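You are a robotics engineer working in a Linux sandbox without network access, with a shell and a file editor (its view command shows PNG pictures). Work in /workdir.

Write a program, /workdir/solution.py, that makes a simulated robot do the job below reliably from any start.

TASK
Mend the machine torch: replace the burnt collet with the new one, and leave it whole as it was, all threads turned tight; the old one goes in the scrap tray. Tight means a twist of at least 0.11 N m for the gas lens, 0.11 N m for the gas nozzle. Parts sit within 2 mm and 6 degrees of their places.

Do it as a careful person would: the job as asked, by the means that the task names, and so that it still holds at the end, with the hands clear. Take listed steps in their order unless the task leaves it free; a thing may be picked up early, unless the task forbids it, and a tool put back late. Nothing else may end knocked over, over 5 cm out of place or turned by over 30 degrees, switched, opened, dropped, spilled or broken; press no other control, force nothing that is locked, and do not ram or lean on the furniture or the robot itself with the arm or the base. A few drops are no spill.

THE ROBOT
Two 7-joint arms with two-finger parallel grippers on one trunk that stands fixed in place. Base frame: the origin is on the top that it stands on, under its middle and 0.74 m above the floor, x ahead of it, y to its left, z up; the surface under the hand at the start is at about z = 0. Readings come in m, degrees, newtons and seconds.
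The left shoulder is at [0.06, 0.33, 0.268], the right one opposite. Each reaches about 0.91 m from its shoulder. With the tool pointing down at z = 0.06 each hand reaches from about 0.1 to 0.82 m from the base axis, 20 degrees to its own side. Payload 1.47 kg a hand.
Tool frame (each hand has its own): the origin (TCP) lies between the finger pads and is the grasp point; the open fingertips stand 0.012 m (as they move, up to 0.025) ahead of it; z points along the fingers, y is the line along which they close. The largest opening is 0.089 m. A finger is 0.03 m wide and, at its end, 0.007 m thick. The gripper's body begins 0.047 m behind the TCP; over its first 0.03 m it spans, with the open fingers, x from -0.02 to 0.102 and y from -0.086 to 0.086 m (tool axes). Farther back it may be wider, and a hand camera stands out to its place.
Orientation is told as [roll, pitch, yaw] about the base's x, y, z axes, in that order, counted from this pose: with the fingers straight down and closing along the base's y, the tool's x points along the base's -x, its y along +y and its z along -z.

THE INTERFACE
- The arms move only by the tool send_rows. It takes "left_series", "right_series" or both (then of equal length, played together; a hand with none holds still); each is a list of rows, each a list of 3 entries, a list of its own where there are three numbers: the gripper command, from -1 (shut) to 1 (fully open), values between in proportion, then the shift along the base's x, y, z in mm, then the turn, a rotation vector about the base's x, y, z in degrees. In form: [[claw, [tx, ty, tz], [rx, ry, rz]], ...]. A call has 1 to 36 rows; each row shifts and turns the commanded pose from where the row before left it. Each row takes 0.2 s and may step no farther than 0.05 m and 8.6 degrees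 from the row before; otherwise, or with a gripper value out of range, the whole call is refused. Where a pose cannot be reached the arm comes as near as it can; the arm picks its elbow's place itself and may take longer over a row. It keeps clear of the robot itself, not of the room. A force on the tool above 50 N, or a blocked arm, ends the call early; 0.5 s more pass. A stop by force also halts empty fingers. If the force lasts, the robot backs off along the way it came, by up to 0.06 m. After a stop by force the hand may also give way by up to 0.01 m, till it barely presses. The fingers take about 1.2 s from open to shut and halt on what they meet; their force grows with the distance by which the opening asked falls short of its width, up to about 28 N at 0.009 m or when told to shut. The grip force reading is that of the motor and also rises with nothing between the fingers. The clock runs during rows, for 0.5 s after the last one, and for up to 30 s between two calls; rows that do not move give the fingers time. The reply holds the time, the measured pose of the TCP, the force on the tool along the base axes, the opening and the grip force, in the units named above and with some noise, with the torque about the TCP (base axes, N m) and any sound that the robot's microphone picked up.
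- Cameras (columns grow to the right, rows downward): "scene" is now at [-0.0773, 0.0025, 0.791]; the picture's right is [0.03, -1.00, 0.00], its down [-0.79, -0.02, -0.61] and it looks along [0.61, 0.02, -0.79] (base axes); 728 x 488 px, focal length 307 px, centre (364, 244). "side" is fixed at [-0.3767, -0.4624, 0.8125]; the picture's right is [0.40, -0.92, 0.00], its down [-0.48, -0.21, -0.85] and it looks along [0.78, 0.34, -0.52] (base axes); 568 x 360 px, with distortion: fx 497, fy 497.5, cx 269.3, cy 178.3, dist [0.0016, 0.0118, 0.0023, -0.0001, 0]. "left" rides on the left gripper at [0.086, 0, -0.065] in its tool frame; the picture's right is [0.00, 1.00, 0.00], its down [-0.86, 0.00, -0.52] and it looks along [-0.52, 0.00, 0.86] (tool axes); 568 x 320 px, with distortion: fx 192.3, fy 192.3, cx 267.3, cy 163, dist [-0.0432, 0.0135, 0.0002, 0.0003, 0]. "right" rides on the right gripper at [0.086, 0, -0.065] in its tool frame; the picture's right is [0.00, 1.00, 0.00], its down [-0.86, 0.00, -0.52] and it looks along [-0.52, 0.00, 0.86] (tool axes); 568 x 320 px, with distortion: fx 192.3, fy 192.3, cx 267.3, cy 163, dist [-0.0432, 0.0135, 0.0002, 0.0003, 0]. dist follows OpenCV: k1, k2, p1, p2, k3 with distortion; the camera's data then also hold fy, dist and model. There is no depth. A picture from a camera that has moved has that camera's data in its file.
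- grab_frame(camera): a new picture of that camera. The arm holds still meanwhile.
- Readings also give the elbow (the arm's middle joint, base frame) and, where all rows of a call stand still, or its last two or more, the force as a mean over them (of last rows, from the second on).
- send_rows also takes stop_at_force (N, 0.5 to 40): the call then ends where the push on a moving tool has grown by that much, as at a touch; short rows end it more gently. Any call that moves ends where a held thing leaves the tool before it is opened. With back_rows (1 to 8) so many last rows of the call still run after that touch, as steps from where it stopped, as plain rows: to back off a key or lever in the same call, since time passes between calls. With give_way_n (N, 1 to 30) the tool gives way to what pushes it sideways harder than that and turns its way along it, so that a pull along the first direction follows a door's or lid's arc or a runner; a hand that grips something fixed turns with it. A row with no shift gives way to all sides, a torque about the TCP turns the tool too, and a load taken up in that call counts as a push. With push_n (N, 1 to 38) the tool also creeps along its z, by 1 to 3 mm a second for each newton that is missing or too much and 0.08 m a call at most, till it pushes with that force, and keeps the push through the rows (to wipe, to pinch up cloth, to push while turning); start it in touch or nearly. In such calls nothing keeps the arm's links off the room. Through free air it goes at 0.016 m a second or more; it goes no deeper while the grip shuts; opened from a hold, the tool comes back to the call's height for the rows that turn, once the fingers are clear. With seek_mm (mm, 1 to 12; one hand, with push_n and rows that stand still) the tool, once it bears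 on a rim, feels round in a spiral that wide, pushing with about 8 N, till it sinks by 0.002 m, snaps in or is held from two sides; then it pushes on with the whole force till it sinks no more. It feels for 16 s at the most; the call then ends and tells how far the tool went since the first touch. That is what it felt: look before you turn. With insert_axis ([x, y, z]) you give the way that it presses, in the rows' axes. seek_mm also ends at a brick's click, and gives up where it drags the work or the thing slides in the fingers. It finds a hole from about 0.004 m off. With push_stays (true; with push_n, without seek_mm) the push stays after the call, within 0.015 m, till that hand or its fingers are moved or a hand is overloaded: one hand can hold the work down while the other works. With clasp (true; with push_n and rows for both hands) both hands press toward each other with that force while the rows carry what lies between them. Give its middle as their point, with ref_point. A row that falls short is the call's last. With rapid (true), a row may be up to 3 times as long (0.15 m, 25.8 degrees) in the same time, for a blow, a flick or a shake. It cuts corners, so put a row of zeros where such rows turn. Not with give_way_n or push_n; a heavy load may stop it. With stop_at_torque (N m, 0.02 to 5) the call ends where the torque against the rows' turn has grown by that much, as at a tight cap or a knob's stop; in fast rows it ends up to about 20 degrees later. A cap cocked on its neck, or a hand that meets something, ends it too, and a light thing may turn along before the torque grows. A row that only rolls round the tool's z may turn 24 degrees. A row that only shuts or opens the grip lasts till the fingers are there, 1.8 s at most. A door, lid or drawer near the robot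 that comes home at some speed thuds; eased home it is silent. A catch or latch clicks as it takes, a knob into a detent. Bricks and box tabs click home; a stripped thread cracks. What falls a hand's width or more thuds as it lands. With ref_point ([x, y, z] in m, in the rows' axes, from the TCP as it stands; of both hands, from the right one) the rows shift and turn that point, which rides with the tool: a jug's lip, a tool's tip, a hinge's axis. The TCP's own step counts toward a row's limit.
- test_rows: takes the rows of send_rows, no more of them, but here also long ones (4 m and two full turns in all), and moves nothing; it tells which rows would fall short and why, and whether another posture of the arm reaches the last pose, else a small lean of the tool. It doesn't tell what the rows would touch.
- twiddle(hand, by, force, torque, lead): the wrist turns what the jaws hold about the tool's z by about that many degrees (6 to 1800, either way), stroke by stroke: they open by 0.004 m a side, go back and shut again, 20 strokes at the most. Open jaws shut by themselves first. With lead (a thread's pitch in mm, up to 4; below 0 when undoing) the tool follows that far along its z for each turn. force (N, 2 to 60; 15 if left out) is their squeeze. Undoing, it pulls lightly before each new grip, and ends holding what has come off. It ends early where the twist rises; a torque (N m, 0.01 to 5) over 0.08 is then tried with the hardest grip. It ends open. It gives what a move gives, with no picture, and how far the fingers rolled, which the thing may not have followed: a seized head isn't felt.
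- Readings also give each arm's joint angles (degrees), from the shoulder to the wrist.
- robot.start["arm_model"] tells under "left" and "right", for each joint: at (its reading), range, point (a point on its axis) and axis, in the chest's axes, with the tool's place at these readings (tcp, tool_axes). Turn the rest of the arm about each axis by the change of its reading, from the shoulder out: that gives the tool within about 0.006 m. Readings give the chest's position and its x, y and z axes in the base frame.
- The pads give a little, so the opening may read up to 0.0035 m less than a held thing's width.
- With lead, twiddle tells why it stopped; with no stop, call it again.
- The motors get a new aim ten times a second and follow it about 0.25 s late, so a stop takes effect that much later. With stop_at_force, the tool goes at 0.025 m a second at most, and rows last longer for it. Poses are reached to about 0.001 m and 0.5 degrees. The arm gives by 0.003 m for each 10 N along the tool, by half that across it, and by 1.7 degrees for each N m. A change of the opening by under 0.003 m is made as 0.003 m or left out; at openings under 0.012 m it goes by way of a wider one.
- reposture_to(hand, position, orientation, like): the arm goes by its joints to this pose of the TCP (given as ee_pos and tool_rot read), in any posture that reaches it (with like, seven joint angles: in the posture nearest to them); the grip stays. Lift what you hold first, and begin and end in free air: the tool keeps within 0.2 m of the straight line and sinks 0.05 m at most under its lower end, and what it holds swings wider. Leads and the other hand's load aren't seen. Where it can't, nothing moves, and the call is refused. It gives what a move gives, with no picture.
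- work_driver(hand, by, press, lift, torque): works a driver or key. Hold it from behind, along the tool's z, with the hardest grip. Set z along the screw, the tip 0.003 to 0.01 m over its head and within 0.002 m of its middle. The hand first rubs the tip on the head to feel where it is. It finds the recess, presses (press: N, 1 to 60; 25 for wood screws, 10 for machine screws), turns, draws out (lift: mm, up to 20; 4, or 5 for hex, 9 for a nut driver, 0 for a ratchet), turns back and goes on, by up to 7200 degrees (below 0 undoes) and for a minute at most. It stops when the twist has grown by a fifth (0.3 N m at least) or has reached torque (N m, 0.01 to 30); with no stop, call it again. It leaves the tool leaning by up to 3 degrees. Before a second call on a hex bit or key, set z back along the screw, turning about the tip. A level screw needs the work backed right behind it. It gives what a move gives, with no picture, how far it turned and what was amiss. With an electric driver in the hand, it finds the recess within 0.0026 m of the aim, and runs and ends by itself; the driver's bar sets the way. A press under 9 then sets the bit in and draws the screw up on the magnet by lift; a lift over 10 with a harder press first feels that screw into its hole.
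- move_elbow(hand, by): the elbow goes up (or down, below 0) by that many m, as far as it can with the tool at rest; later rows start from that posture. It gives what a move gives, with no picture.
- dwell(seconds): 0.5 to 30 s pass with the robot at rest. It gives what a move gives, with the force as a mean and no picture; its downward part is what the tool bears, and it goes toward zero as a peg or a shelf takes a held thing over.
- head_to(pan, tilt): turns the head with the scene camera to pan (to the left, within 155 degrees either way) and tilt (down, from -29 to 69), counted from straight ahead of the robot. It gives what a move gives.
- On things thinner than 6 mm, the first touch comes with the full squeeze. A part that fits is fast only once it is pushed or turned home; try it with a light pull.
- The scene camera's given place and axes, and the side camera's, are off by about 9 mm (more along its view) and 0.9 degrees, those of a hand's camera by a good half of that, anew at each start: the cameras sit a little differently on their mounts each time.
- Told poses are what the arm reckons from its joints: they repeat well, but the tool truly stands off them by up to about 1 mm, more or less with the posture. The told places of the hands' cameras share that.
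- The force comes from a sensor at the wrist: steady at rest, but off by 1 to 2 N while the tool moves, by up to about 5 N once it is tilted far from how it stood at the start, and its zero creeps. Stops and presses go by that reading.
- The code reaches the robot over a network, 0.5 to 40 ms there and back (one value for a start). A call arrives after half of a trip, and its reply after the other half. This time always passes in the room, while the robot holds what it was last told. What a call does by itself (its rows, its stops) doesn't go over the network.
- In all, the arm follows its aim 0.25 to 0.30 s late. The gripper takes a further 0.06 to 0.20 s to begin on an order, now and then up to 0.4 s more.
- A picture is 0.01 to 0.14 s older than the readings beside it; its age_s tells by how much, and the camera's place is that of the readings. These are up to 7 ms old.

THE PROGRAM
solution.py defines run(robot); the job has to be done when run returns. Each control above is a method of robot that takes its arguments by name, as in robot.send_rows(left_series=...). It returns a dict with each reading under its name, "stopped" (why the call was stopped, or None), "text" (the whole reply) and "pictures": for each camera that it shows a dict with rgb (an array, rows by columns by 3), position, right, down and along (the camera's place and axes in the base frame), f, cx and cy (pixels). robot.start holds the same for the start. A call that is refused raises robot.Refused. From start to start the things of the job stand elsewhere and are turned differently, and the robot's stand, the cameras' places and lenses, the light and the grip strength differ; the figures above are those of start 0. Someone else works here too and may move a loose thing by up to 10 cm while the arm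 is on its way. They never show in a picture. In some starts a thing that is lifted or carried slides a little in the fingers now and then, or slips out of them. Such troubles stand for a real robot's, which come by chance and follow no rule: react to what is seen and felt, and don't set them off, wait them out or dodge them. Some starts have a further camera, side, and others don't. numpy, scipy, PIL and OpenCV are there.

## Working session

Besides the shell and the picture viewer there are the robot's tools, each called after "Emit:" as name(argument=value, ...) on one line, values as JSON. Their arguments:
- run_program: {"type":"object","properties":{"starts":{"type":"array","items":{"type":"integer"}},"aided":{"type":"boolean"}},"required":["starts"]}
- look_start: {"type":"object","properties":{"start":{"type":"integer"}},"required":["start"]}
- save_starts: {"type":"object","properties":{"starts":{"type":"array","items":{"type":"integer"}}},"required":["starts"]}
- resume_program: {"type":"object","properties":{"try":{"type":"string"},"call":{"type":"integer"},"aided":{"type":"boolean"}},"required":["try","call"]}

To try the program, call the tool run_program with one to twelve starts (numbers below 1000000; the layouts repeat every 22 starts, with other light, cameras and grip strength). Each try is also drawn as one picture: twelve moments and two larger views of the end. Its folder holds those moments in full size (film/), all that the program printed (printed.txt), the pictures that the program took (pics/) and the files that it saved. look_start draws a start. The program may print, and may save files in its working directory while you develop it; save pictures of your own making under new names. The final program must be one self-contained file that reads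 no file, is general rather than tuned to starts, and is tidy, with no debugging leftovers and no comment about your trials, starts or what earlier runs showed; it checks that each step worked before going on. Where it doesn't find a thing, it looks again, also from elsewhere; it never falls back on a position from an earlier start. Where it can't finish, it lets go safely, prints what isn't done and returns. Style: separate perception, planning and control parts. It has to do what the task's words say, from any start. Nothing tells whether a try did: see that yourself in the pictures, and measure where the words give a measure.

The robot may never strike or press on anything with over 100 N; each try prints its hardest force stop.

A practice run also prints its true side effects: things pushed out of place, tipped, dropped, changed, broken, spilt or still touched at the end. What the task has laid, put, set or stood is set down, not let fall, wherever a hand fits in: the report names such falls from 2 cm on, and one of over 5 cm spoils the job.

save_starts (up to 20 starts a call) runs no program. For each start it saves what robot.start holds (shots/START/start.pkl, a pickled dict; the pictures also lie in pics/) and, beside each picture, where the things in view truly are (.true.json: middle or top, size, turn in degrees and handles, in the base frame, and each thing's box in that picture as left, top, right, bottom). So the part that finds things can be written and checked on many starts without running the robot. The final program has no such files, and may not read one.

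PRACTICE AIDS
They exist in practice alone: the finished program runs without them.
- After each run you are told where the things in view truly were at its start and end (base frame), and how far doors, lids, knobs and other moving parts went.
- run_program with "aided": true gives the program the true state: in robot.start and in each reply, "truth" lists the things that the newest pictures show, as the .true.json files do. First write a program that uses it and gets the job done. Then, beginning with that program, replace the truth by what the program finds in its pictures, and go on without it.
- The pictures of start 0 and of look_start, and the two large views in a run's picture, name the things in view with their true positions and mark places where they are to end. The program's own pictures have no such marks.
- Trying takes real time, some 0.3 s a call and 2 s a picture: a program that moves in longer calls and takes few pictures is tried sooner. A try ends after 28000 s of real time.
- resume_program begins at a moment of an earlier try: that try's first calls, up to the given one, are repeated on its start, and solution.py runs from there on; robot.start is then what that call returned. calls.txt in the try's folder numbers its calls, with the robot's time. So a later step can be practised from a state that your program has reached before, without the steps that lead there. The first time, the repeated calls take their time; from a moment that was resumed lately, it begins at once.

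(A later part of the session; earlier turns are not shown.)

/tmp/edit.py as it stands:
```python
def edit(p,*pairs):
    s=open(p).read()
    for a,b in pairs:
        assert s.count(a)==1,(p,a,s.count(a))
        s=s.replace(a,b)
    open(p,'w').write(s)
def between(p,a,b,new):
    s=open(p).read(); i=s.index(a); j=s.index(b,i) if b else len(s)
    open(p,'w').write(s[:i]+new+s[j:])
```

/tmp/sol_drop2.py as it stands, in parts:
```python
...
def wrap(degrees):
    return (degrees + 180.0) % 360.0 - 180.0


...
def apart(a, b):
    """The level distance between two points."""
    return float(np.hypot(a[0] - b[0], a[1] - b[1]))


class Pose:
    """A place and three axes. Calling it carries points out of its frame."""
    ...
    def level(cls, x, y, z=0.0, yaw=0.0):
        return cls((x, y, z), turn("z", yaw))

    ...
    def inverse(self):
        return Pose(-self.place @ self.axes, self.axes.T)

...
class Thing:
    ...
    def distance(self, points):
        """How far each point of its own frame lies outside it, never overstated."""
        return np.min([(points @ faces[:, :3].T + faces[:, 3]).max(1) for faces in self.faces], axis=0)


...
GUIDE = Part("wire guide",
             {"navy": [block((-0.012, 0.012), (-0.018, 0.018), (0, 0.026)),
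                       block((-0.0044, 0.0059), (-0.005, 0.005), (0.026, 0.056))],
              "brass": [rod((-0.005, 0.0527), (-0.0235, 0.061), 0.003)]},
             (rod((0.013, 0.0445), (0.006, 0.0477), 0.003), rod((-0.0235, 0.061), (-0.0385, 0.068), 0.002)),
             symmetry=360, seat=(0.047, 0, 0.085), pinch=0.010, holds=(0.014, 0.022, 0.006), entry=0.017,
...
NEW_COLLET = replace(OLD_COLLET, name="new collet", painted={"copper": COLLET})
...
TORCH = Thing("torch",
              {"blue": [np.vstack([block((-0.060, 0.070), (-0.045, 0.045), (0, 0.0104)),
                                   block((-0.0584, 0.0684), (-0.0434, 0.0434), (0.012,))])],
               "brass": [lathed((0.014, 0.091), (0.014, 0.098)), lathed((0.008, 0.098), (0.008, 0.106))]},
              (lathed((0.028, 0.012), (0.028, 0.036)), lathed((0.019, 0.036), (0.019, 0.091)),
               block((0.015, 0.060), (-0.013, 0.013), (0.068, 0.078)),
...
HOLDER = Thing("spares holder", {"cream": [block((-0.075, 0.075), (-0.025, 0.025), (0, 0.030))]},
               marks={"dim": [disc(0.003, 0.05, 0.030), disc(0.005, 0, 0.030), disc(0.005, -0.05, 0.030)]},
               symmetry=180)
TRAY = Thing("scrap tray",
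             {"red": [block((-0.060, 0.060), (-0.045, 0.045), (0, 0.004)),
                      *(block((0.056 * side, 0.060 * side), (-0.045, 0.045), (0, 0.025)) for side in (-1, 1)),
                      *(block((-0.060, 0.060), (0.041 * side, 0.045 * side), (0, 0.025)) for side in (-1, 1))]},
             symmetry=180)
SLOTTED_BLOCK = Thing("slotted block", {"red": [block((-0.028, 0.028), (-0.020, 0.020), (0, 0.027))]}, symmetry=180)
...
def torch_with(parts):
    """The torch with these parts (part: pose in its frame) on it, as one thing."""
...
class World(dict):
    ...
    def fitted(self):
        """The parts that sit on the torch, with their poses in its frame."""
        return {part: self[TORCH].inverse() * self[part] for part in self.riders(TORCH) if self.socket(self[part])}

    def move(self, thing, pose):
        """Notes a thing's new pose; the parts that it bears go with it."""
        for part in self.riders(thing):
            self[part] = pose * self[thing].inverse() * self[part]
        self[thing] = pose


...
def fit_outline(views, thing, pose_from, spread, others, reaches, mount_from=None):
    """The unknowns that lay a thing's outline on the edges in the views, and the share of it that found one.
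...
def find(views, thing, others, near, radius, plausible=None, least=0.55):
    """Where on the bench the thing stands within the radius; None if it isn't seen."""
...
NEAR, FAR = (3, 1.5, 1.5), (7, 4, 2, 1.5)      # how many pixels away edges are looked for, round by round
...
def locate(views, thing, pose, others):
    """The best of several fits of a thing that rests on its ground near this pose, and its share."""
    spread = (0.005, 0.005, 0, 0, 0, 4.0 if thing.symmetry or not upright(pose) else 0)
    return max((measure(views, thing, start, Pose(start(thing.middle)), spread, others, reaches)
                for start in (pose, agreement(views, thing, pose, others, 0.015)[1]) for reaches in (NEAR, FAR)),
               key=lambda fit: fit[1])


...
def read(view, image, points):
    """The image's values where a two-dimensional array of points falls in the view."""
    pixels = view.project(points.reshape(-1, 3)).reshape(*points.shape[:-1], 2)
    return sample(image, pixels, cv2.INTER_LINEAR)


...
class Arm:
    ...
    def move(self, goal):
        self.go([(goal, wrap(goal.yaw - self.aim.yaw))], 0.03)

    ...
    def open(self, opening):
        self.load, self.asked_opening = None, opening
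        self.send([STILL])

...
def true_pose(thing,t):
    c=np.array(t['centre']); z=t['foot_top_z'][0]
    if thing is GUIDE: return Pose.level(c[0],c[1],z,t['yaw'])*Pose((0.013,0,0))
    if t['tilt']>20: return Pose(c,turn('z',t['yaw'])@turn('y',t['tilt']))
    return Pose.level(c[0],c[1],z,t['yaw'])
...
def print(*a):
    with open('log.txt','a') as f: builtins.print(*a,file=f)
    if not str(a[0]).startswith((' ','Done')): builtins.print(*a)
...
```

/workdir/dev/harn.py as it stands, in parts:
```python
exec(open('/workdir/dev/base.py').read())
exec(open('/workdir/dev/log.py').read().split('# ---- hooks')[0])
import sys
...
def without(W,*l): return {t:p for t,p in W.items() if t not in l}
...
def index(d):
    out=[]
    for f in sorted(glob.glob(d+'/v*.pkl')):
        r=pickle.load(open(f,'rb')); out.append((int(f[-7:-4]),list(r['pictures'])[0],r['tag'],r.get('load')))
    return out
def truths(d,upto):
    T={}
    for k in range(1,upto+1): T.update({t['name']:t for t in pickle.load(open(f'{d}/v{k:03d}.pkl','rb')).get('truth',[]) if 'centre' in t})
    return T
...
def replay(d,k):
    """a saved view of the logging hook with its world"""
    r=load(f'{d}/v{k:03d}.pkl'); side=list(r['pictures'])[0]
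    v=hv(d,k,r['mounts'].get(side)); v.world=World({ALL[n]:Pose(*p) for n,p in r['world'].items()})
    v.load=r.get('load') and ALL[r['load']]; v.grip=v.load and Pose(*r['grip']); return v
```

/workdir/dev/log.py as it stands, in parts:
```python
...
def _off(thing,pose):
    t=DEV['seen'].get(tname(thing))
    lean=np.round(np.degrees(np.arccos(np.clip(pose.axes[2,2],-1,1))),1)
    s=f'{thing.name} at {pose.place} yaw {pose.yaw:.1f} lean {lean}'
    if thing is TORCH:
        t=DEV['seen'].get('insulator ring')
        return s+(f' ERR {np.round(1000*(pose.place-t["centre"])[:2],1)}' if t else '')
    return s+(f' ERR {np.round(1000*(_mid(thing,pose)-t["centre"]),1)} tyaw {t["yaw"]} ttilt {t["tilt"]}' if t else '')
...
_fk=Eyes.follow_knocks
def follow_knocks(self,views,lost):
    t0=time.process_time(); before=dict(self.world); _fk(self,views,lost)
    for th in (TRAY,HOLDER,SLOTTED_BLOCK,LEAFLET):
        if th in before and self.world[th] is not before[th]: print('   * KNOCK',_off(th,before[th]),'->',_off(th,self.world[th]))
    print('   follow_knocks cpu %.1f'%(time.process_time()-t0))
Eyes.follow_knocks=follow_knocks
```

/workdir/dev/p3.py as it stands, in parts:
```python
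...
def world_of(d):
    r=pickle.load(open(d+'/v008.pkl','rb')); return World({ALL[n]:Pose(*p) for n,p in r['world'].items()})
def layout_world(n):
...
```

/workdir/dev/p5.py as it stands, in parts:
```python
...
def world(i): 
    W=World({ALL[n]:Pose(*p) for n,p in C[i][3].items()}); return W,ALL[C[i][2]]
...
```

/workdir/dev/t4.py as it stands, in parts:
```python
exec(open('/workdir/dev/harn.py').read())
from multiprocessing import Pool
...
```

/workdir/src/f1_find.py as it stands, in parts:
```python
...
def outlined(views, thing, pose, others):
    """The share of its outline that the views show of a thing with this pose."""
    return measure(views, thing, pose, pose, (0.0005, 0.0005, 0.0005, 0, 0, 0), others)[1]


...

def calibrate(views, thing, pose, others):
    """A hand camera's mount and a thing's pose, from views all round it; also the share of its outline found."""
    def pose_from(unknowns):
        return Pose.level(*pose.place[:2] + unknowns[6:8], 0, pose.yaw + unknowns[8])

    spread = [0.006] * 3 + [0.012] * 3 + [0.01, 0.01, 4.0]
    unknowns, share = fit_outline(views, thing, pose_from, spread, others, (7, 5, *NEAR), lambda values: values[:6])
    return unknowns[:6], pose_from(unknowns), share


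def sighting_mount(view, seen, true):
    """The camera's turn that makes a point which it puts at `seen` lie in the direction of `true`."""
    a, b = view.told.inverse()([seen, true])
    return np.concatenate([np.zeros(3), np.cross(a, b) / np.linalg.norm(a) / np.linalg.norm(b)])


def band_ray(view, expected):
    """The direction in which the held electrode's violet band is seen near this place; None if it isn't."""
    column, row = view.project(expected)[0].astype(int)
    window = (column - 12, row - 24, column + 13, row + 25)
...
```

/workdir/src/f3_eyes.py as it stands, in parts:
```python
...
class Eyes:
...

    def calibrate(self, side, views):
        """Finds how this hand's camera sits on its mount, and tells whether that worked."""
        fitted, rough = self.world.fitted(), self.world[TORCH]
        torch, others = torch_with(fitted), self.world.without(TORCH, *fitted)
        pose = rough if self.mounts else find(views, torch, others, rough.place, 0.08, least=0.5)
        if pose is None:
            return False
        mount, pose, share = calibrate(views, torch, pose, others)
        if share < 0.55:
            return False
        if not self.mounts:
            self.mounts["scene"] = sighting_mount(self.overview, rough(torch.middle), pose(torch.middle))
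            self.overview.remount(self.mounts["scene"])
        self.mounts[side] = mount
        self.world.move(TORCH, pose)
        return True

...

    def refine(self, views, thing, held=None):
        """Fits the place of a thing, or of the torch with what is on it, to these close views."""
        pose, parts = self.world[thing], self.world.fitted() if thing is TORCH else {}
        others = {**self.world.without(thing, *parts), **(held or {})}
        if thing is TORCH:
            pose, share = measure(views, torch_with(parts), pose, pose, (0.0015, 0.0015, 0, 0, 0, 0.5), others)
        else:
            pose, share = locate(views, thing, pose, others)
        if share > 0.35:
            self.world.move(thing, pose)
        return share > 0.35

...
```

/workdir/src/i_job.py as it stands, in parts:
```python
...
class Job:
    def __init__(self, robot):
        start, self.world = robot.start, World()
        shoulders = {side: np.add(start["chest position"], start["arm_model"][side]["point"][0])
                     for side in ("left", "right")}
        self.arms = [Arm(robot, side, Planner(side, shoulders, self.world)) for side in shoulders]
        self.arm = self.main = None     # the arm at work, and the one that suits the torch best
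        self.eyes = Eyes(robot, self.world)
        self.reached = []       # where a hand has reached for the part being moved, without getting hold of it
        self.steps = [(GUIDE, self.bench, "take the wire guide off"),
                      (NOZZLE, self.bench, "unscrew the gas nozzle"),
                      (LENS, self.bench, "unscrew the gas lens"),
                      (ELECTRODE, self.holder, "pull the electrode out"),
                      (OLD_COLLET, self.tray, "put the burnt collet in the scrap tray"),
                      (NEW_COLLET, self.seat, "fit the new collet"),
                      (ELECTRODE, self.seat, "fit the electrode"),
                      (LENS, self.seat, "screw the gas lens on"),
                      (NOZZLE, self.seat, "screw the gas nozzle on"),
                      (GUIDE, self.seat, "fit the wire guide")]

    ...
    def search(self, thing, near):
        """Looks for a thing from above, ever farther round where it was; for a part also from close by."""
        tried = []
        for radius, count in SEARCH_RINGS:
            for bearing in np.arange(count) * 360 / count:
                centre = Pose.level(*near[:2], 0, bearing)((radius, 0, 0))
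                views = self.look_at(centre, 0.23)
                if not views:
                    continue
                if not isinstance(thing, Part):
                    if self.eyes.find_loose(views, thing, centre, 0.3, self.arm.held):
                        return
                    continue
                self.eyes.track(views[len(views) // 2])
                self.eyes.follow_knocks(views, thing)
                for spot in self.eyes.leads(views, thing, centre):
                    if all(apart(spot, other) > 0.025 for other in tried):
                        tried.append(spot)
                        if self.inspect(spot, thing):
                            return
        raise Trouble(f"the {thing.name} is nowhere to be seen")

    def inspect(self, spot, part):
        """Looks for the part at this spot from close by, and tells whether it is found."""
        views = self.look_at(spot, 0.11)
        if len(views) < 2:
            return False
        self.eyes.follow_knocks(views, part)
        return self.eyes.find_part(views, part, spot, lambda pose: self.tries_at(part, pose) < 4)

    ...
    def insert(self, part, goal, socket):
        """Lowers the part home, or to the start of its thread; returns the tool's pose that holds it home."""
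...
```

```bash
cd /workdir && cat > dev/c1.py <<'E'
exec(open('/workdir/dev/harn.py').read())
from multiprocessing import Pool
cv2.setNumThreads(1)
old_cal=calibrate
def new_cal(views, thing, pose, others):
    across = np.linalg.svd(views[0].told.axes[2:])[2][1:]
    def mount_from(u): return np.concatenate([u[:3], u[3:5] @ across])
    def pose_from(u): return Pose.level(*pose.place[:2] + u[5:7], 0, pose.yaw + u[7])
    spread = [0.006] * 3 + [0.012] * 2 + [0.01, 0.01, 6.0]
    u, share = fit_outline(views, thing, pose_from, spread, others, (7, 5, *NEAR), mount_from)
    return mount_from(u), pose_from(u), share
def one(d):
    idx=index(d); use=[k for k,s,t,l in idx if t=='use'][:5]
    T=truths(d,max(use)); out=d[-12:]; res=[]
    ty=true_pose(GUIDE,T['wire guide']).yaw
    for f in (old_cal,new_cal):
        vs=[replay(d,k) for k in use]; W=vs[0].world; fitted=W.fitted(); torch=torch_with(fitted); others=W.without(TORCH,*fitted)
        pose=find(vs,torch,others,W[TORCH].place,0.08,least=0.5)
        m,p,sh=f(vs,torch,pose,others)
        e=1000*(p.place-T['insulator ring']['centre'])[:2]; ey=wrap(p.yaw-ty)
        W.move(TORCH,p); far=[]
        for th in (TRAY,HOLDER,SLOTTED_BLOCK,NEW_COLLET):
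            if th.name in T:
                tp=true_pose(th,T[th.name]); q,s=locate(vs,th,tp,W)
                far.append(1000*apart(q.place,tp.place) if s>0.3 else np.nan)
            else: far.append(np.nan)
        out+=f' | yaw {ey:5.1f} xy {np.round(e,1)} sh {sh:.2f} far {np.round(far,1)}'; res.append([ey,*e,sh,*far])
    return out,res
R=sorted(d for p in ('028','029','030','032','034') for d in glob.glob(f'/workdir/runs/{p}_start*') if os.path.exists(d+'/v008.pkl'))
R=list({d.split('start')[1]:d for d in R}.values())
A=[]
with Pool(2) as p:
    for t,r in p.imap(one,R): print(t,flush=True); A.append(r)
A=np.array(A); print(np.sqrt(np.nanmean(A**2,0))); print(np.nanmedian(np.abs(A),0))
E
OMP_NUM_THREADS=1 python3 dev/c1.py 2>&1 | sed 's/  */ /g' | tail -50
```

```text
028_start600 | yaw -0.7 xy [0.3 0.7] sh 0.77 far [2.4 2.6 3.7 2.4] | yaw -0.3 xy [0.3 0.7] sh 0.77 far [1.2 1.4 2.3 1.5]
029_start601 | yaw 0.3 xy [-0.3 -0.6] sh 0.73 far [2.4 1.6 2. 1.3] | yaw -0.3 xy [-0.4 -0.6] sh 0.73 far [1.2 0.9 2. 1.7]
029_start602 | yaw -1.7 xy [ 0.1 -0.7] sh 0.73 far [5.1 4.9 7.9 3.1] | yaw -0.4 xy [ 0.1 -0.8] sh 0.73 far [0.3 0.5 2.3 0.1]
029_start603 | yaw 0.2 xy [-1.2 -0.7] sh 0.74 far [1.7 2.2 1.9 0.7] | yaw -0.1 xy [-1.2 -0.6] sh 0.74 far [0.5 1.3 1.8 0.4]
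028_start604 | yaw 0.0 xy [ 0. -0.6] sh 0.72 far [0.8 0.8 1.8 0.5] | yaw -0.3 xy [ 0. -0.6] sh 0.72 far [0.8 0.5 1.8 0.8]
028_start605 | yaw 0.4 xy [-0.5 -0. ] sh 0.72 far [3.1 1.4 0.5 0.7] | yaw -0.0 xy [-0.5 -0.1] sh 0.72 far [1.4 0.7 1.3 0.2]
029_start606 | yaw 0.6 xy [-0.1 -0.1] sh 0.73 far [3.5 2. 3. 0.9] | yaw 0.2 xy [-0. 0.] sh 0.73 far [1.6 0.5 1.3 0.5]
028_start607 | yaw 0.3 xy [ 0.1 -0.3] sh 0.72 far [2.6 1.1 0.9 1. ] | yaw -0.1 xy [ 0.1 -0.2] sh 0.72 far [1.1 0.4 1.2 0.4]
028_start608 | yaw -0.0 xy [-0.3 0.4] sh 0.73 far [1.7 1.2 1.4 0.1] | yaw 0.1 xy [-0.4 0.4] sh 0.74 far [1.9 1.3 1. 0.2]
028_start609 | yaw -0.4 xy [-1.5 -0.1] sh 0.77 far [2.7 2. 2. 2. ] | yaw 0.3 xy [-1.3 -0.1] sh 0.77 far [0.5 1.5 1.9 0.8]
028_start610 | yaw -0.6 xy [0.1 1. ] sh 0.78 far [2.9 3. 3.4 1.7] | yaw 0.1 xy [-0. 0.8] sh 0.78 far [1.1 0.6 1.1 1.3]
028_start611 | yaw 0.7 xy [-0.3 0.6] sh 0.77 far [2.1 1.8 3. 2.6] | yaw 0.6 xy [-0.3 0.6] sh 0.77 far [1.9 1.5 2.6 2.3]
029_start612 | yaw -0.1 xy [-0.6 -0.5] sh 0.75 far [1.4 1.3 1.9 1. ] | yaw -0.0 xy [-0.6 -0.6] sh 0.75 far [1.7 1.5 1.6 1. ]
029_start613 | yaw -0.9 xy [ 0.6 -0.1] sh 0.76 far [4.2 3.5 4.8 6.4] | yaw -0.2 xy [ 0.7 -0.2] sh 0.76 far [1.8 1.3 1.8 3.8]
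029_start614 | yaw 0.3 xy [-0.5 -0.7] sh 0.76 far [2.3 1.8 2.6 1.1] | yaw 0.2 xy [-0.5 -0.7] sh 0.76 far [2.1 1.7 2.6 1.1]
029_start615 | yaw -0.0 xy [-0.5 -0.8] sh 0.73 far [1.8 1.2 2. 1.5] | yaw 0.1 xy [-0.5 -0.8] sh 0.74 far [2.4 1.5 2.1 1.7]
029_start616 | yaw -0.5 xy [1.5 0.4] sh 0.74 far [3.2 3. 2.6 2.4] | yaw -0.7 xy [1.5 0.4] sh 0.74 far [3.9 3.5 3.2 2.7]
029_start617 | yaw 0.4 xy [-0.3 -0.2] sh 0.75 far [1.6 1.4 1.8 0.7] | yaw 0.1 xy [-0.4 -0.1] sh 0.75 far [0.7 0.6 1.2 0.1]
029_start618 | yaw 0.3 xy [-0.8 -0.8] sh 0.75 far [2.8 2. 2.1 2. ] | yaw -0.1 xy [-0.8 -0.6] sh 0.75 far [1.2 0.7 0.4 1. ]
029_start619 | yaw -0.1 xy [-0.7 0.3] sh 0.73 far [1.6 1.1 1.8 0.1] | yaw -0.1 xy [-0.7 0.4] sh 0.73 far [1.6 1. 1.6 0.2]
034_start700 | yaw -0.5 xy [ 0.4 -1.2] sh 0.74 far [0.6 0.4 1.4 1.1] | yaw -0.3 xy [ 0.4 -1.2] sh 0.74 far [0.5 0.7 0.4 1.3]
032_start701 | yaw 0.4 xy [ 0.3 -0.3] sh 0.81 far [2.5 1.3 1.4 3.1] | yaw 0.2 xy [ 0.2 -0.3] sh 0.81 far [1.4 0.5 0.3 2.1]
034_start702 | yaw -4.6 xy [1.3 1.7] sh 0.75 far [20.6 16.8 20.9 10.2] | yaw -0.1 xy [-0.7 0.4] sh 0.74 far [2. 0.9 0.6 0.7]
030_start703 | yaw 0.6 xy [0.7 0.1] sh 0.72 far [2.9 1.7 2.4 2.4] | yaw 0.3 xy [0.7 0.1] sh 0.72 far [1.6 1. 1.7 1.6]
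032_start704 | yaw -0.0 xy [-1. -0.2] sh 0.72 far [2.6 1.4 1.4 1.3] | yaw -0.1 xy [-1. -0.1] sh 0.73 far [2.2 1.2 1.5 1.2]
034_start705 | yaw -1.3 xy [-0.5 0.7] sh 0.76 far [6. 5.1 6.8 3.4] | yaw -0.0 xy [-0. 0.3] sh 0.76 far [1.3 0.5 0.7 0.6]
034_start706 | yaw 0.4 xy [-0.5 -0.4] sh 0.75 far [3.1 2.2 2.4 2.1] | yaw 0.0 xy [-0.5 -0.3] sh 0.75 far [1.3 0.7 0.4 1.2]
032_start707 | yaw -0.3 xy [ 0.1 -0. ] sh 0.75 far [0.4 0.9 1.5 1. ] | yaw -0.3 xy [ 0.1 -0. ] sh 0.75 far [0.5 0.8 1.4 1. ]
030_start708 | yaw 0.2 xy [0.6 0. ] sh 0.75 far [1.2 0.8 1.4 0.4] | yaw -0.0 xy [ 0.6 -0. ] sh 0.75 far [0.9 0.1 0.3 0.5]
032_start709 | yaw -1.1 xy [ 0.1 -0.3] sh 0.77 far [3.9 3.5 5.1 3.1] | yaw -0.8 xy [ 0.1 -0.2] sh 0.77 far [2.6 2.5 3.8 2.4]
034_start710 | yaw 0.2 xy [-1. 0.4] sh 0.72 far [2.1 1.4 0.7 1.3] | yaw -0.2 xy [-0.9 0.4] sh 0.72 far [1.2 1.3 1.9 0.2]
034_start711 | yaw 0.3 xy [-0.3 -0.5] sh 0.75 far [2.1 1.6 2.3 1.4] | yaw 0.2 xy [-0.3 -0.5] sh 0.75 far [1.7 1.2 2. 0.8]
034_start712 | yaw -0.2 xy [-0.8 0. ] sh 0.77 far [1.1 0.8 1.6 0.8] | yaw 0.3 xy [-0.7 -0. ] sh 0.77 far [2.1 1.3 1.6 0.7]
034_start713 | yaw -0.7 xy [-0.3 -0.2] sh 0.73 far [2.5 2.1 3.4 2. ] | yaw -0.8 xy [-0.3 -0.2] sh 0.73 far [2.8 2.3 3.7 2.1]
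034_start730 | yaw -0.1 xy [-0.1 0.5] sh 0.74 far [0.7 0.9 1. 0.5] | yaw 0.3 xy [-0.1 0.4] sh 0.73 far [1.2 0.6 0.8 0.8]
034_start731 | yaw 1.0 xy [-1.2 0. ] sh 0.75 far [6.6 4.6 5. 2.9] | yaw -0.2 xy [-1.2 0.1] sh 0.75 far [1.8 0.7 1.2 1.1]
034_start732 | yaw 0.3 xy [0.5 0.2] sh 0.72 far [0.3 0.8 1.1 0.2] | yaw 0.7 xy [0.5 0.2] sh 0.72 far [1.7 2.1 2.9 1. ]
034_start733 | yaw 0.5 xy [ 0.4 -0.2] sh 0.75 far [2. 1.7 2.7 1.9] | yaw 0.2 xy [ 0.4 -0.3] sh 0.75 far [1. 1. 1.8 0.8]
[[0.9448 0.6651 0.561 0.7457 4.3428 3.5077 4.4787 2.6151]
 [0.3182 0.6224 0.474 0.7458 1.6619 1.2905 1.8512 1.3528]]
[[0.38 0.4687 0.4062 0.746 2.3786 1.6689 1.9907 1.3715]
 [0.1777 0.4512 0.3478 0.7454 1.4077 0.977 1.627 0.9738]]
```

```bash
cd /workdir && python3 - <<'E'
import sys; sys.path.insert(0,'dev')
from edit import *
between('src/f1_find.py','def calibrate(','def sighting_mount','''def calibrate(views, thing, pose, others):
    """A hand camera's mount and a thing's pose, from views all round it; also the share of its outline found.

    Such views can't tell a turn of the camera about the vertical from one of the thing, so the camera is given none.
    """
    level_axes = np.linalg.svd(views[0].told.axes[2:])[2][1:]

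    def mount_from(unknowns):
        return np.concatenate([unknowns[:3], unknowns[3:5] @ level_axes])

    def pose_from(unknowns):
        return Pose.level(*pose.place[:2] + unknowns[5:7], 0, pose.yaw + unknowns[7])

    spread = [0.006] * 3 + [0.012] * 2 + [0.01, 0.01, 6.0]
    unknowns, share = fit_outline(views, thing, pose_from, spread, others, (7, 5, *NEAR), mount_from)
    return mount_from(unknowns), pose_from(unknowns), share


''')
between('src/f3_eyes.py','    def follow_knocks','    def refine(','''    def follow_knocks(self, views, lost, spot):
        """Follows the things near this spot that the lost part may have pushed a little aside as it fell."""
        for thing, pose in self.world.without(TORCH).items():
            if not isinstance(thing, Part) and thing.distance(pose.inverse()([spot])) < 0.08:
                others = self.world.without(thing, lost)
                fitted, share = locate(views, thing, pose, others)
                if share > max(0.35, outlined(views, thing, pose, others) + 0.1):
                    self.world.move(thing, fitted)

''')
edit('src/i_job.py',("self.eyes.follow_knocks(views, thing)","self.eyes.follow_knocks(views, thing, centre)"),
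("self.eyes.follow_knocks(views, part)","self.eyes.follow_knocks(views, part, spot)"))
edit('dev/log.py',("def follow_knocks(self,views,lost):","def follow_knocks(self,views,lost,spot):"),("_fk(self,views,lost)","_fk(self,views,lost,spot)"),("    print('   follow_knocks cpu %.1f'%(time.process_time()-t0))\n",""))
E
dev/build.sh dev/log.py
```

```text
(no output)
```

Emit:
run_program(starts=[800,801,802,803,804,805,806,807,808,809,810,811], aided=true)

```text
start 800: the program ran to its end; ended at 627 s after 343 calls; force stops 0; side effects: none; picture: runs/035_start800/film.png
truly, at the start (base frame, m): insulator ring middle [0.65, -0.025, 0.088], turned 0.0 degrees; new collet middle [0.53, -0.085, 0.016], turned -106.0 degrees; wire guide middle [0.684, -0.025, 0.12], turned 0.0 degrees; gas nozzle middle [0.65, -0.025, 0.118], turned 0.0 degrees; scrap top [0.44, 0.1, 0.004], turned 0.0 degrees; slotted block middle [0.45, -0.175, 0.014], turned 9.0 degrees; spares holder middle [0.46, -0.02, 0.015], turned 0.0 degrees; scrap tray middle [0.44, 0.1, 0.013], turned 0.0 degrees
truly, at the end (base frame, m): new collet middle [0.65, -0.025, 0.102], turned -150.0 degrees; wire guide middle [0.684, -0.025, 0.12], turned 1.0 degrees; gas nozzle middle [0.65, -0.025, 0.118], turned 13.0 degrees; scrap top [0.44, 0.1, 0.004], turned 0.0 degrees

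start 801: the program ran to its end; ended at 573 s after 335 calls; force stops 0; side effects: none; picture: runs/035_start801/film.png
truly, at the start (base frame, m): insulator ring middle [0.407, -0.371, 0.088], turned -45.0 degrees; new collet middle [0.396, -0.262, 0.016], turned 32.0 degrees; wire guide middle [0.43, -0.395, 0.12], turned -45.0 degrees; gas nozzle middle [0.407, -0.371, 0.118], turned -45.0 degrees; scrap top [0.346, -0.134, 0.004], turned -45.0 degrees; spares holder middle [0.276, -0.233, 0.015], turned -45.0 degrees; slotted block middle [0.159, -0.336, 0.014], turned -36.0 degrees; scrap tray middle [0.346, -0.134, 0.013], turned -45.0 degrees; leaflet middle [0.684, -0.272, 0.133], turned -53.0 degrees
truly, at the end (base frame, m): insulator ring middle [0.407, -0.371, 0.088], turned -45.0 degrees; new collet middle [0.407, -0.371, 0.102], turned -64.0 degrees; wire guide middle [0.431, -0.395, 0.12], turned -45.0 degrees; gas nozzle middle [0.407, -0.371, 0.118], turned -35.0 degrees; burnt collet middle [0.346, -0.134, 0.02], turned 2.0 degrees; scrap top [0.347, -0.134, 0.004], turned -45.0 degrees

start 802: the program ran to its end; ended at 582 s after 336 calls; force stops 0; side effects: none; picture: runs/035_start802/film.png
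truly, at the start (base frame, m): insulator ring middle [0.65, -0.075, 0.088], turned 0.0 degrees; new collet middle [0.604, -0.148, 0.016], turned 6.0 degrees; wire guide middle [0.684, -0.075, 0.12], turned 0.0 degrees; gas nozzle middle [0.65, -0.075, 0.118], turned 0.0 degrees; scrap top [0.44, 0.05, 0.004], turned 0.0 degrees; scrap tray middle [0.44, 0.05, 0.013], turned 0.0 degrees; spares holder middle [0.46, -0.07, 0.015], turned 0.0 degrees; slotted block middle [0.45, -0.225, 0.014], turned 9.0 degrees
truly, at the end (base frame, m): insulator ring middle [0.65, -0.075, 0.088], turned 0.0 degrees; new collet middle [0.65, -0.075, 0.102], turned 129.0 degrees; wire guide middle [0.684, -0.075, 0.12], turned 0.0 degrees; gas nozzle middle [0.65, -0.075, 0.118], turned 12.0 degrees; scrap top [0.44, 0.05, 0.004], turned 0.0 degrees

start 803: the program ran to its end; ended at 579 s after 330 calls; force stops 0; side effects: none; picture: runs/035_start803/film.png
truly, at the start (base frame, m): insulator ring middle [0.6, -0.025, 0.088], turned 0.0 degrees; new collet middle [0.668, 0.058, 0.016], turned -57.0 degrees; wire guide middle [0.634, -0.025, 0.12], turned 0.0 degrees; gas nozzle middle [0.6, -0.025, 0.118], turned 0.0 degrees; scrap top [0.39, 0.1, 0.004], turned 0.0 degrees; scrap tray middle [0.39, 0.1, 0.013], turned 0.0 degrees; spares holder middle [0.41, -0.02, 0.015], turned 0.0 degrees; slotted block middle [0.4, -0.175, 0.014], turned 9.0 degrees; leaflet middle [0.625, 0.31, 0.133], turned 7.0 degrees
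truly, at the end (base frame, m): insulator ring middle [0.6, -0.025, 0.088], turned 0.0 degrees; new collet middle [0.6, -0.025, 0.102], turned 9.0 degrees; wire guide middle [0.634, -0.025, 0.12], turned 0.0 degrees; gas nozzle middle [0.6, -0.025, 0.118], turned 5.0 degrees; burnt collet middle [0.39, 0.099, 0.02], turned 76.0 degrees; scrap top [0.39, 0.1, 0.004], turned 0.0 degrees

start 804: the program ran to its end; ended at 573 s after 335 calls; force stops 0; side effects: none; picture: runs/035_start804/film.png
truly, at the start (base frame, m): insulator ring middle [0.6, -0.075, 0.088], turned 0.0 degrees; new collet middle [0.53, -0.003, 0.016], turned -17.0 degrees; wire guide middle [0.634, -0.075, 0.12], turned 0.0 degrees; gas nozzle middle [0.6, -0.075, 0.118], turned 0.0 degrees; scrap top [0.39, 0.05, 0.004], turned 0.0 degrees; scrap tray middle [0.39, 0.05, 0.013], turned 0.0 degrees; slotted block middle [0.4, -0.225, 0.014], turned 9.0 degrees; spares holder middle [0.41, -0.07, 0.015], turned 0.0 degrees; leaflet middle [0.704, 0.261, 0.133], turned -3.0 degrees
truly, at the end (base frame, m): insulator ring middle [0.6, -0.075, 0.088], turned 0.0 degrees; new collet middle [0.6, -0.075, 0.102], turned -81.0 degrees; wire guide middle [0.634, -0.075, 0.12], turned 1.0 degrees; gas nozzle middle [0.6, -0.075, 0.118], turned 7.0 degrees; scrap top [0.39, 0.05, 0.004], turned 0.0 degrees

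start 805: the program ran to its end; ended at 582 s after 332 calls; force stops 0; side effects: none; picture: runs/035_start805/film.png
truly, at the start (base frame, m): insulator ring middle [0.6, -0.025, 0.088], turned 0.0 degrees; new collet middle [0.587, -0.129, 0.016], turned -166.0 degrees; wire guide middle [0.634, -0.025, 0.12], turned 0.0 degrees; gas nozzle middle [0.6, -0.025, 0.118], turned 0.0 degrees; scrap top [0.39, 0.1, 0.004], turned 0.0 degrees; slotted block middle [0.4, -0.175, 0.014], turned 9.0 degrees; scrap tray middle [0.39, 0.1, 0.013], turned 0.0 degrees; spares holder middle [0.41, -0.02, 0.015], turned 0.0 degrees
truly, at the end (base frame, m): insulator ring middle [0.6, -0.025, 0.088], turned 0.0 degrees; new collet middle [0.6, -0.025, 0.102], turned -106.0 degrees; wire guide middle [0.634, -0.025, 0.12], turned 1.0 degrees; gas nozzle middle [0.6, -0.025, 0.118], turned -6.0 degrees; burnt collet middle [0.391, 0.1, 0.02], turned 62.0 degrees; scrap top [0.39, 0.1, 0.004], turned 0.0 degrees

start 806: the program ran to its end; ended at 576 s after 335 calls; force stops 0; side effects: none; picture: runs/035_start806/film.png
truly, at the start (base frame, m): insulator ring middle [0.225, -0.1, 0.088], turned -90.0 degrees; new collet middle [0.327, -0.181, 0.016], turned 80.0 degrees; pointed tungsten electrode middle [0.225, -0.1, 0.118], turned -90.0 degrees; wire guide middle [0.225, -0.134, 0.12], turned -90.0 degrees; gas nozzle middle [0.225, -0.1, 0.118], turned -90.0 degrees; scrap top [0.35, 0.11, 0.004], turned -90.0 degrees; leaflet middle [0.553, -0.033, 0.133], turned -81.0 degrees; scrap tray middle [0.35, 0.11, 0.013], turned -90.0 degrees
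truly, at the end (base frame, m): insulator ring middle [0.225, -0.1, 0.088], turned -90.0 degrees; new collet middle [0.225, -0.1, 0.102], turned 128.0 degrees; wire guide middle [0.225, -0.134, 0.12], turned -90.0 degrees; gas nozzle middle [0.225, -0.1, 0.118], turned -80.0 degrees; burnt collet middle [0.351, 0.11, 0.02], turned -150.0 degrees; scrap top [0.35, 0.11, 0.004], turned -90.0 degrees

start 807: the program ran to its end; ended at 780 s after 434 calls; force stops 0; side effects: none; picture: runs/035_start807/film.png
truly, at the start (base frame, m): insulator ring middle [0.6, 0.075, 0.088], turned 180.0 degrees; new collet middle [0.678, -0.006, 0.016], turned 92.0 degrees; wire guide middle [0.566, 0.075, 0.12], turned -180.0 degrees; gas nozzle middle [0.6, 0.075, 0.118], turned -180.0 degrees; scrap top [0.788, -0.028, 0.004], turned -170.0 degrees; leaflet middle [0.678, -0.243, 0.133], turned -174.0 degrees
truly, at the end (base frame, m): insulator ring middle [0.6, 0.075, 0.088], turned 180.0 degrees; new collet middle [0.6, 0.075, 0.102], turned 132.0 degrees; pointed tungsten electrode middle [0.6, 0.075, 0.118], turned 168.0 degrees; wire guide middle [0.566, 0.075, 0.12], turned -180.0 degrees; gas lens middle [0.6, 0.075, 0.112], turned -177.0 degrees; gas nozzle middle [0.6, 0.075, 0.118], turned -173.0 degrees; scrap top [0.788, -0.028, 0.004], turned -170.0 degrees
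Trying again, since the wire guide has left the fingers.

start 808: the program ran to its end; ended at 612 s after 354 calls; force stops 0; side effects: none; picture: runs/035_start808/film.png
truly, at the start (base frame, m): new collet middle [0.78, 0.123, 0.016], turned 26.0 degrees; wire guide middle [0.684, -0.025, 0.12], turned 0.0 degrees; gas nozzle middle [0.65, -0.025, 0.118], turned 0.0 degrees; scrap top [0.459, 0.073, 0.004], turned 171.0 degrees; slotted block middle [0.45, -0.175, 0.014], turned 9.0 degrees; scrap tray middle [0.459, 0.073, 0.013], turned 171.0 degrees; spares holder middle [0.46, -0.02, 0.015], turned 0.0 degrees
truly, at the end (base frame, m): insulator ring middle [0.65, -0.025, 0.088], turned 0.0 degrees; new collet middle [0.65, -0.025, 0.102], turned -5.0 degrees; wire guide middle [0.684, -0.025, 0.12], turned 1.0 degrees; gas nozzle middle [0.65, -0.025, 0.118], turned 3.0 degrees; burnt collet middle [0.46, 0.071, 0.02], turned 31.0 degrees; scrap top [0.459, 0.073, 0.004], turned 171.0 degrees

start 809: the program ran to its end; ended at 579 s after 334 calls; force stops 0; side effects: none; picture: runs/035_start809/film.png
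truly, at the start (base frame, m): insulator ring middle [0.513, 0.265, 0.088], turned 45.0 degrees; new collet middle [0.441, 0.057, 0.016], turned 124.0 degrees; wire guide middle [0.537, 0.289, 0.12], turned 45.0 degrees; gas nozzle middle [0.513, 0.265, 0.118], turned 45.0 degrees; scrap top [0.298, 0.193, 0.004], turned 33.0 degrees; leaflet middle [0.463, 0.548, 0.133], turned 35.0 degrees; slotted block middle [0.477, 0.017, 0.014], turned 54.0 degrees; spares holder middle [0.375, 0.134, 0.015], turned 45.0 degrees; scrap tray middle [0.298, 0.193, 0.013], turned 33.0 degrees
truly, at the end (base frame, m): insulator ring middle [0.513, 0.265, 0.088], turned 45.0 degrees; new collet middle [0.513, 0.265, 0.102], turned 143.0 degrees; wire guide middle [0.537, 0.289, 0.12], turned 45.0 degrees; gas nozzle middle [0.513, 0.265, 0.118], turned 55.0 degrees; burnt collet middle [0.298, 0.194, 0.02], turned 7.0 degrees; scrap top [0.298, 0.193, 0.004], turned 33.0 degrees; leaflet middle [0.463, 0.548, 0.133], turned 35.0 degrees

start 810: the program ran to its end; ended at 572 s after 327 calls; force stops 0; side effects: none; picture: runs/035_start810/film.png
truly, at the start (base frame, m): insulator ring middle [0.6, -0.025, 0.088], turned 0.0 degrees; new collet middle [0.542, -0.162, 0.016], turned 90.0 degrees; wire guide middle [0.634, -0.025, 0.12], turned 0.0 degrees; gas nozzle middle [0.6, -0.025, 0.118], turned 0.0 degrees; scrap top [0.39, 0.1, 0.004], turned 0.0 degrees; slotted block middle [0.4, -0.175, 0.014], turned 9.0 degrees; spares holder middle [0.41, -0.02, 0.015], turned 0.0 degrees; scrap tray middle [0.39, 0.1, 0.013], turned 0.0 degrees
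truly, at the end (base frame, m): insulator ring middle [0.6, -0.025, 0.088], turned 0.0 degrees; new collet middle [0.6, -0.026, 0.102], turned 92.0 degrees; wire guide middle [0.634, -0.025, 0.12], turned 0.0 degrees; gas nozzle middle [0.6, -0.025, 0.118], turned 8.0 degrees; scrap top [0.39, 0.1, 0.004], turned 0.0 degrees

start 811: the program ran to its end; ended at 610 s after 348 calls; force stops 0; side effects: none; picture: runs/035_start811/film.png
truly, at the start (base frame, m): insulator ring middle [0.225, -0.1, 0.088], turned -90.0 degrees; new collet middle [0.351, 0.199, 0.016], turned -153.0 degrees; pointed tungsten electrode middle [0.225, -0.1, 0.118], turned -90.0 degrees; wire guide middle [0.225, -0.134, 0.12], turned -90.0 degrees; gas lens middle [0.225, -0.1, 0.112], turned -90.0 degrees; gas nozzle middle [0.225, -0.1, 0.118], turned -90.0 degrees; scrap top [0.35, 0.11, 0.004], turned -90.0 degrees; leaflet middle [0.538, -0.045, 0.133], turned -96.0 degrees; spares holder middle [0.23, 0.09, 0.015], turned -90.0 degrees; scrap tray middle [0.35, 0.11, 0.013], turned -90.0 degrees; slotted block middle [0.075, 0.1, 0.014], turned -81.0 degrees
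truly, at the end (base frame, m): insulator ring middle [0.225, -0.1, 0.088], turned -90.0 degrees; new collet middle [0.225, -0.1, 0.102], turned 173.0 degrees; pointed tungsten electrode middle [0.225, -0.1, 0.118], turned -88.0 degrees; wire guide middle [0.225, -0.134, 0.12], turned -90.0 degrees; gas lens middle [0.225, -0.1, 0.112], turned -91.0 degrees; gas nozzle middle [0.225, -0.1, 0.118], turned -79.0 degrees; burnt collet middle [0.35, 0.111, 0.02], turned -153.0 degrees; scrap top [0.35, 0.11, 0.004], turned -90.0 degrees
```

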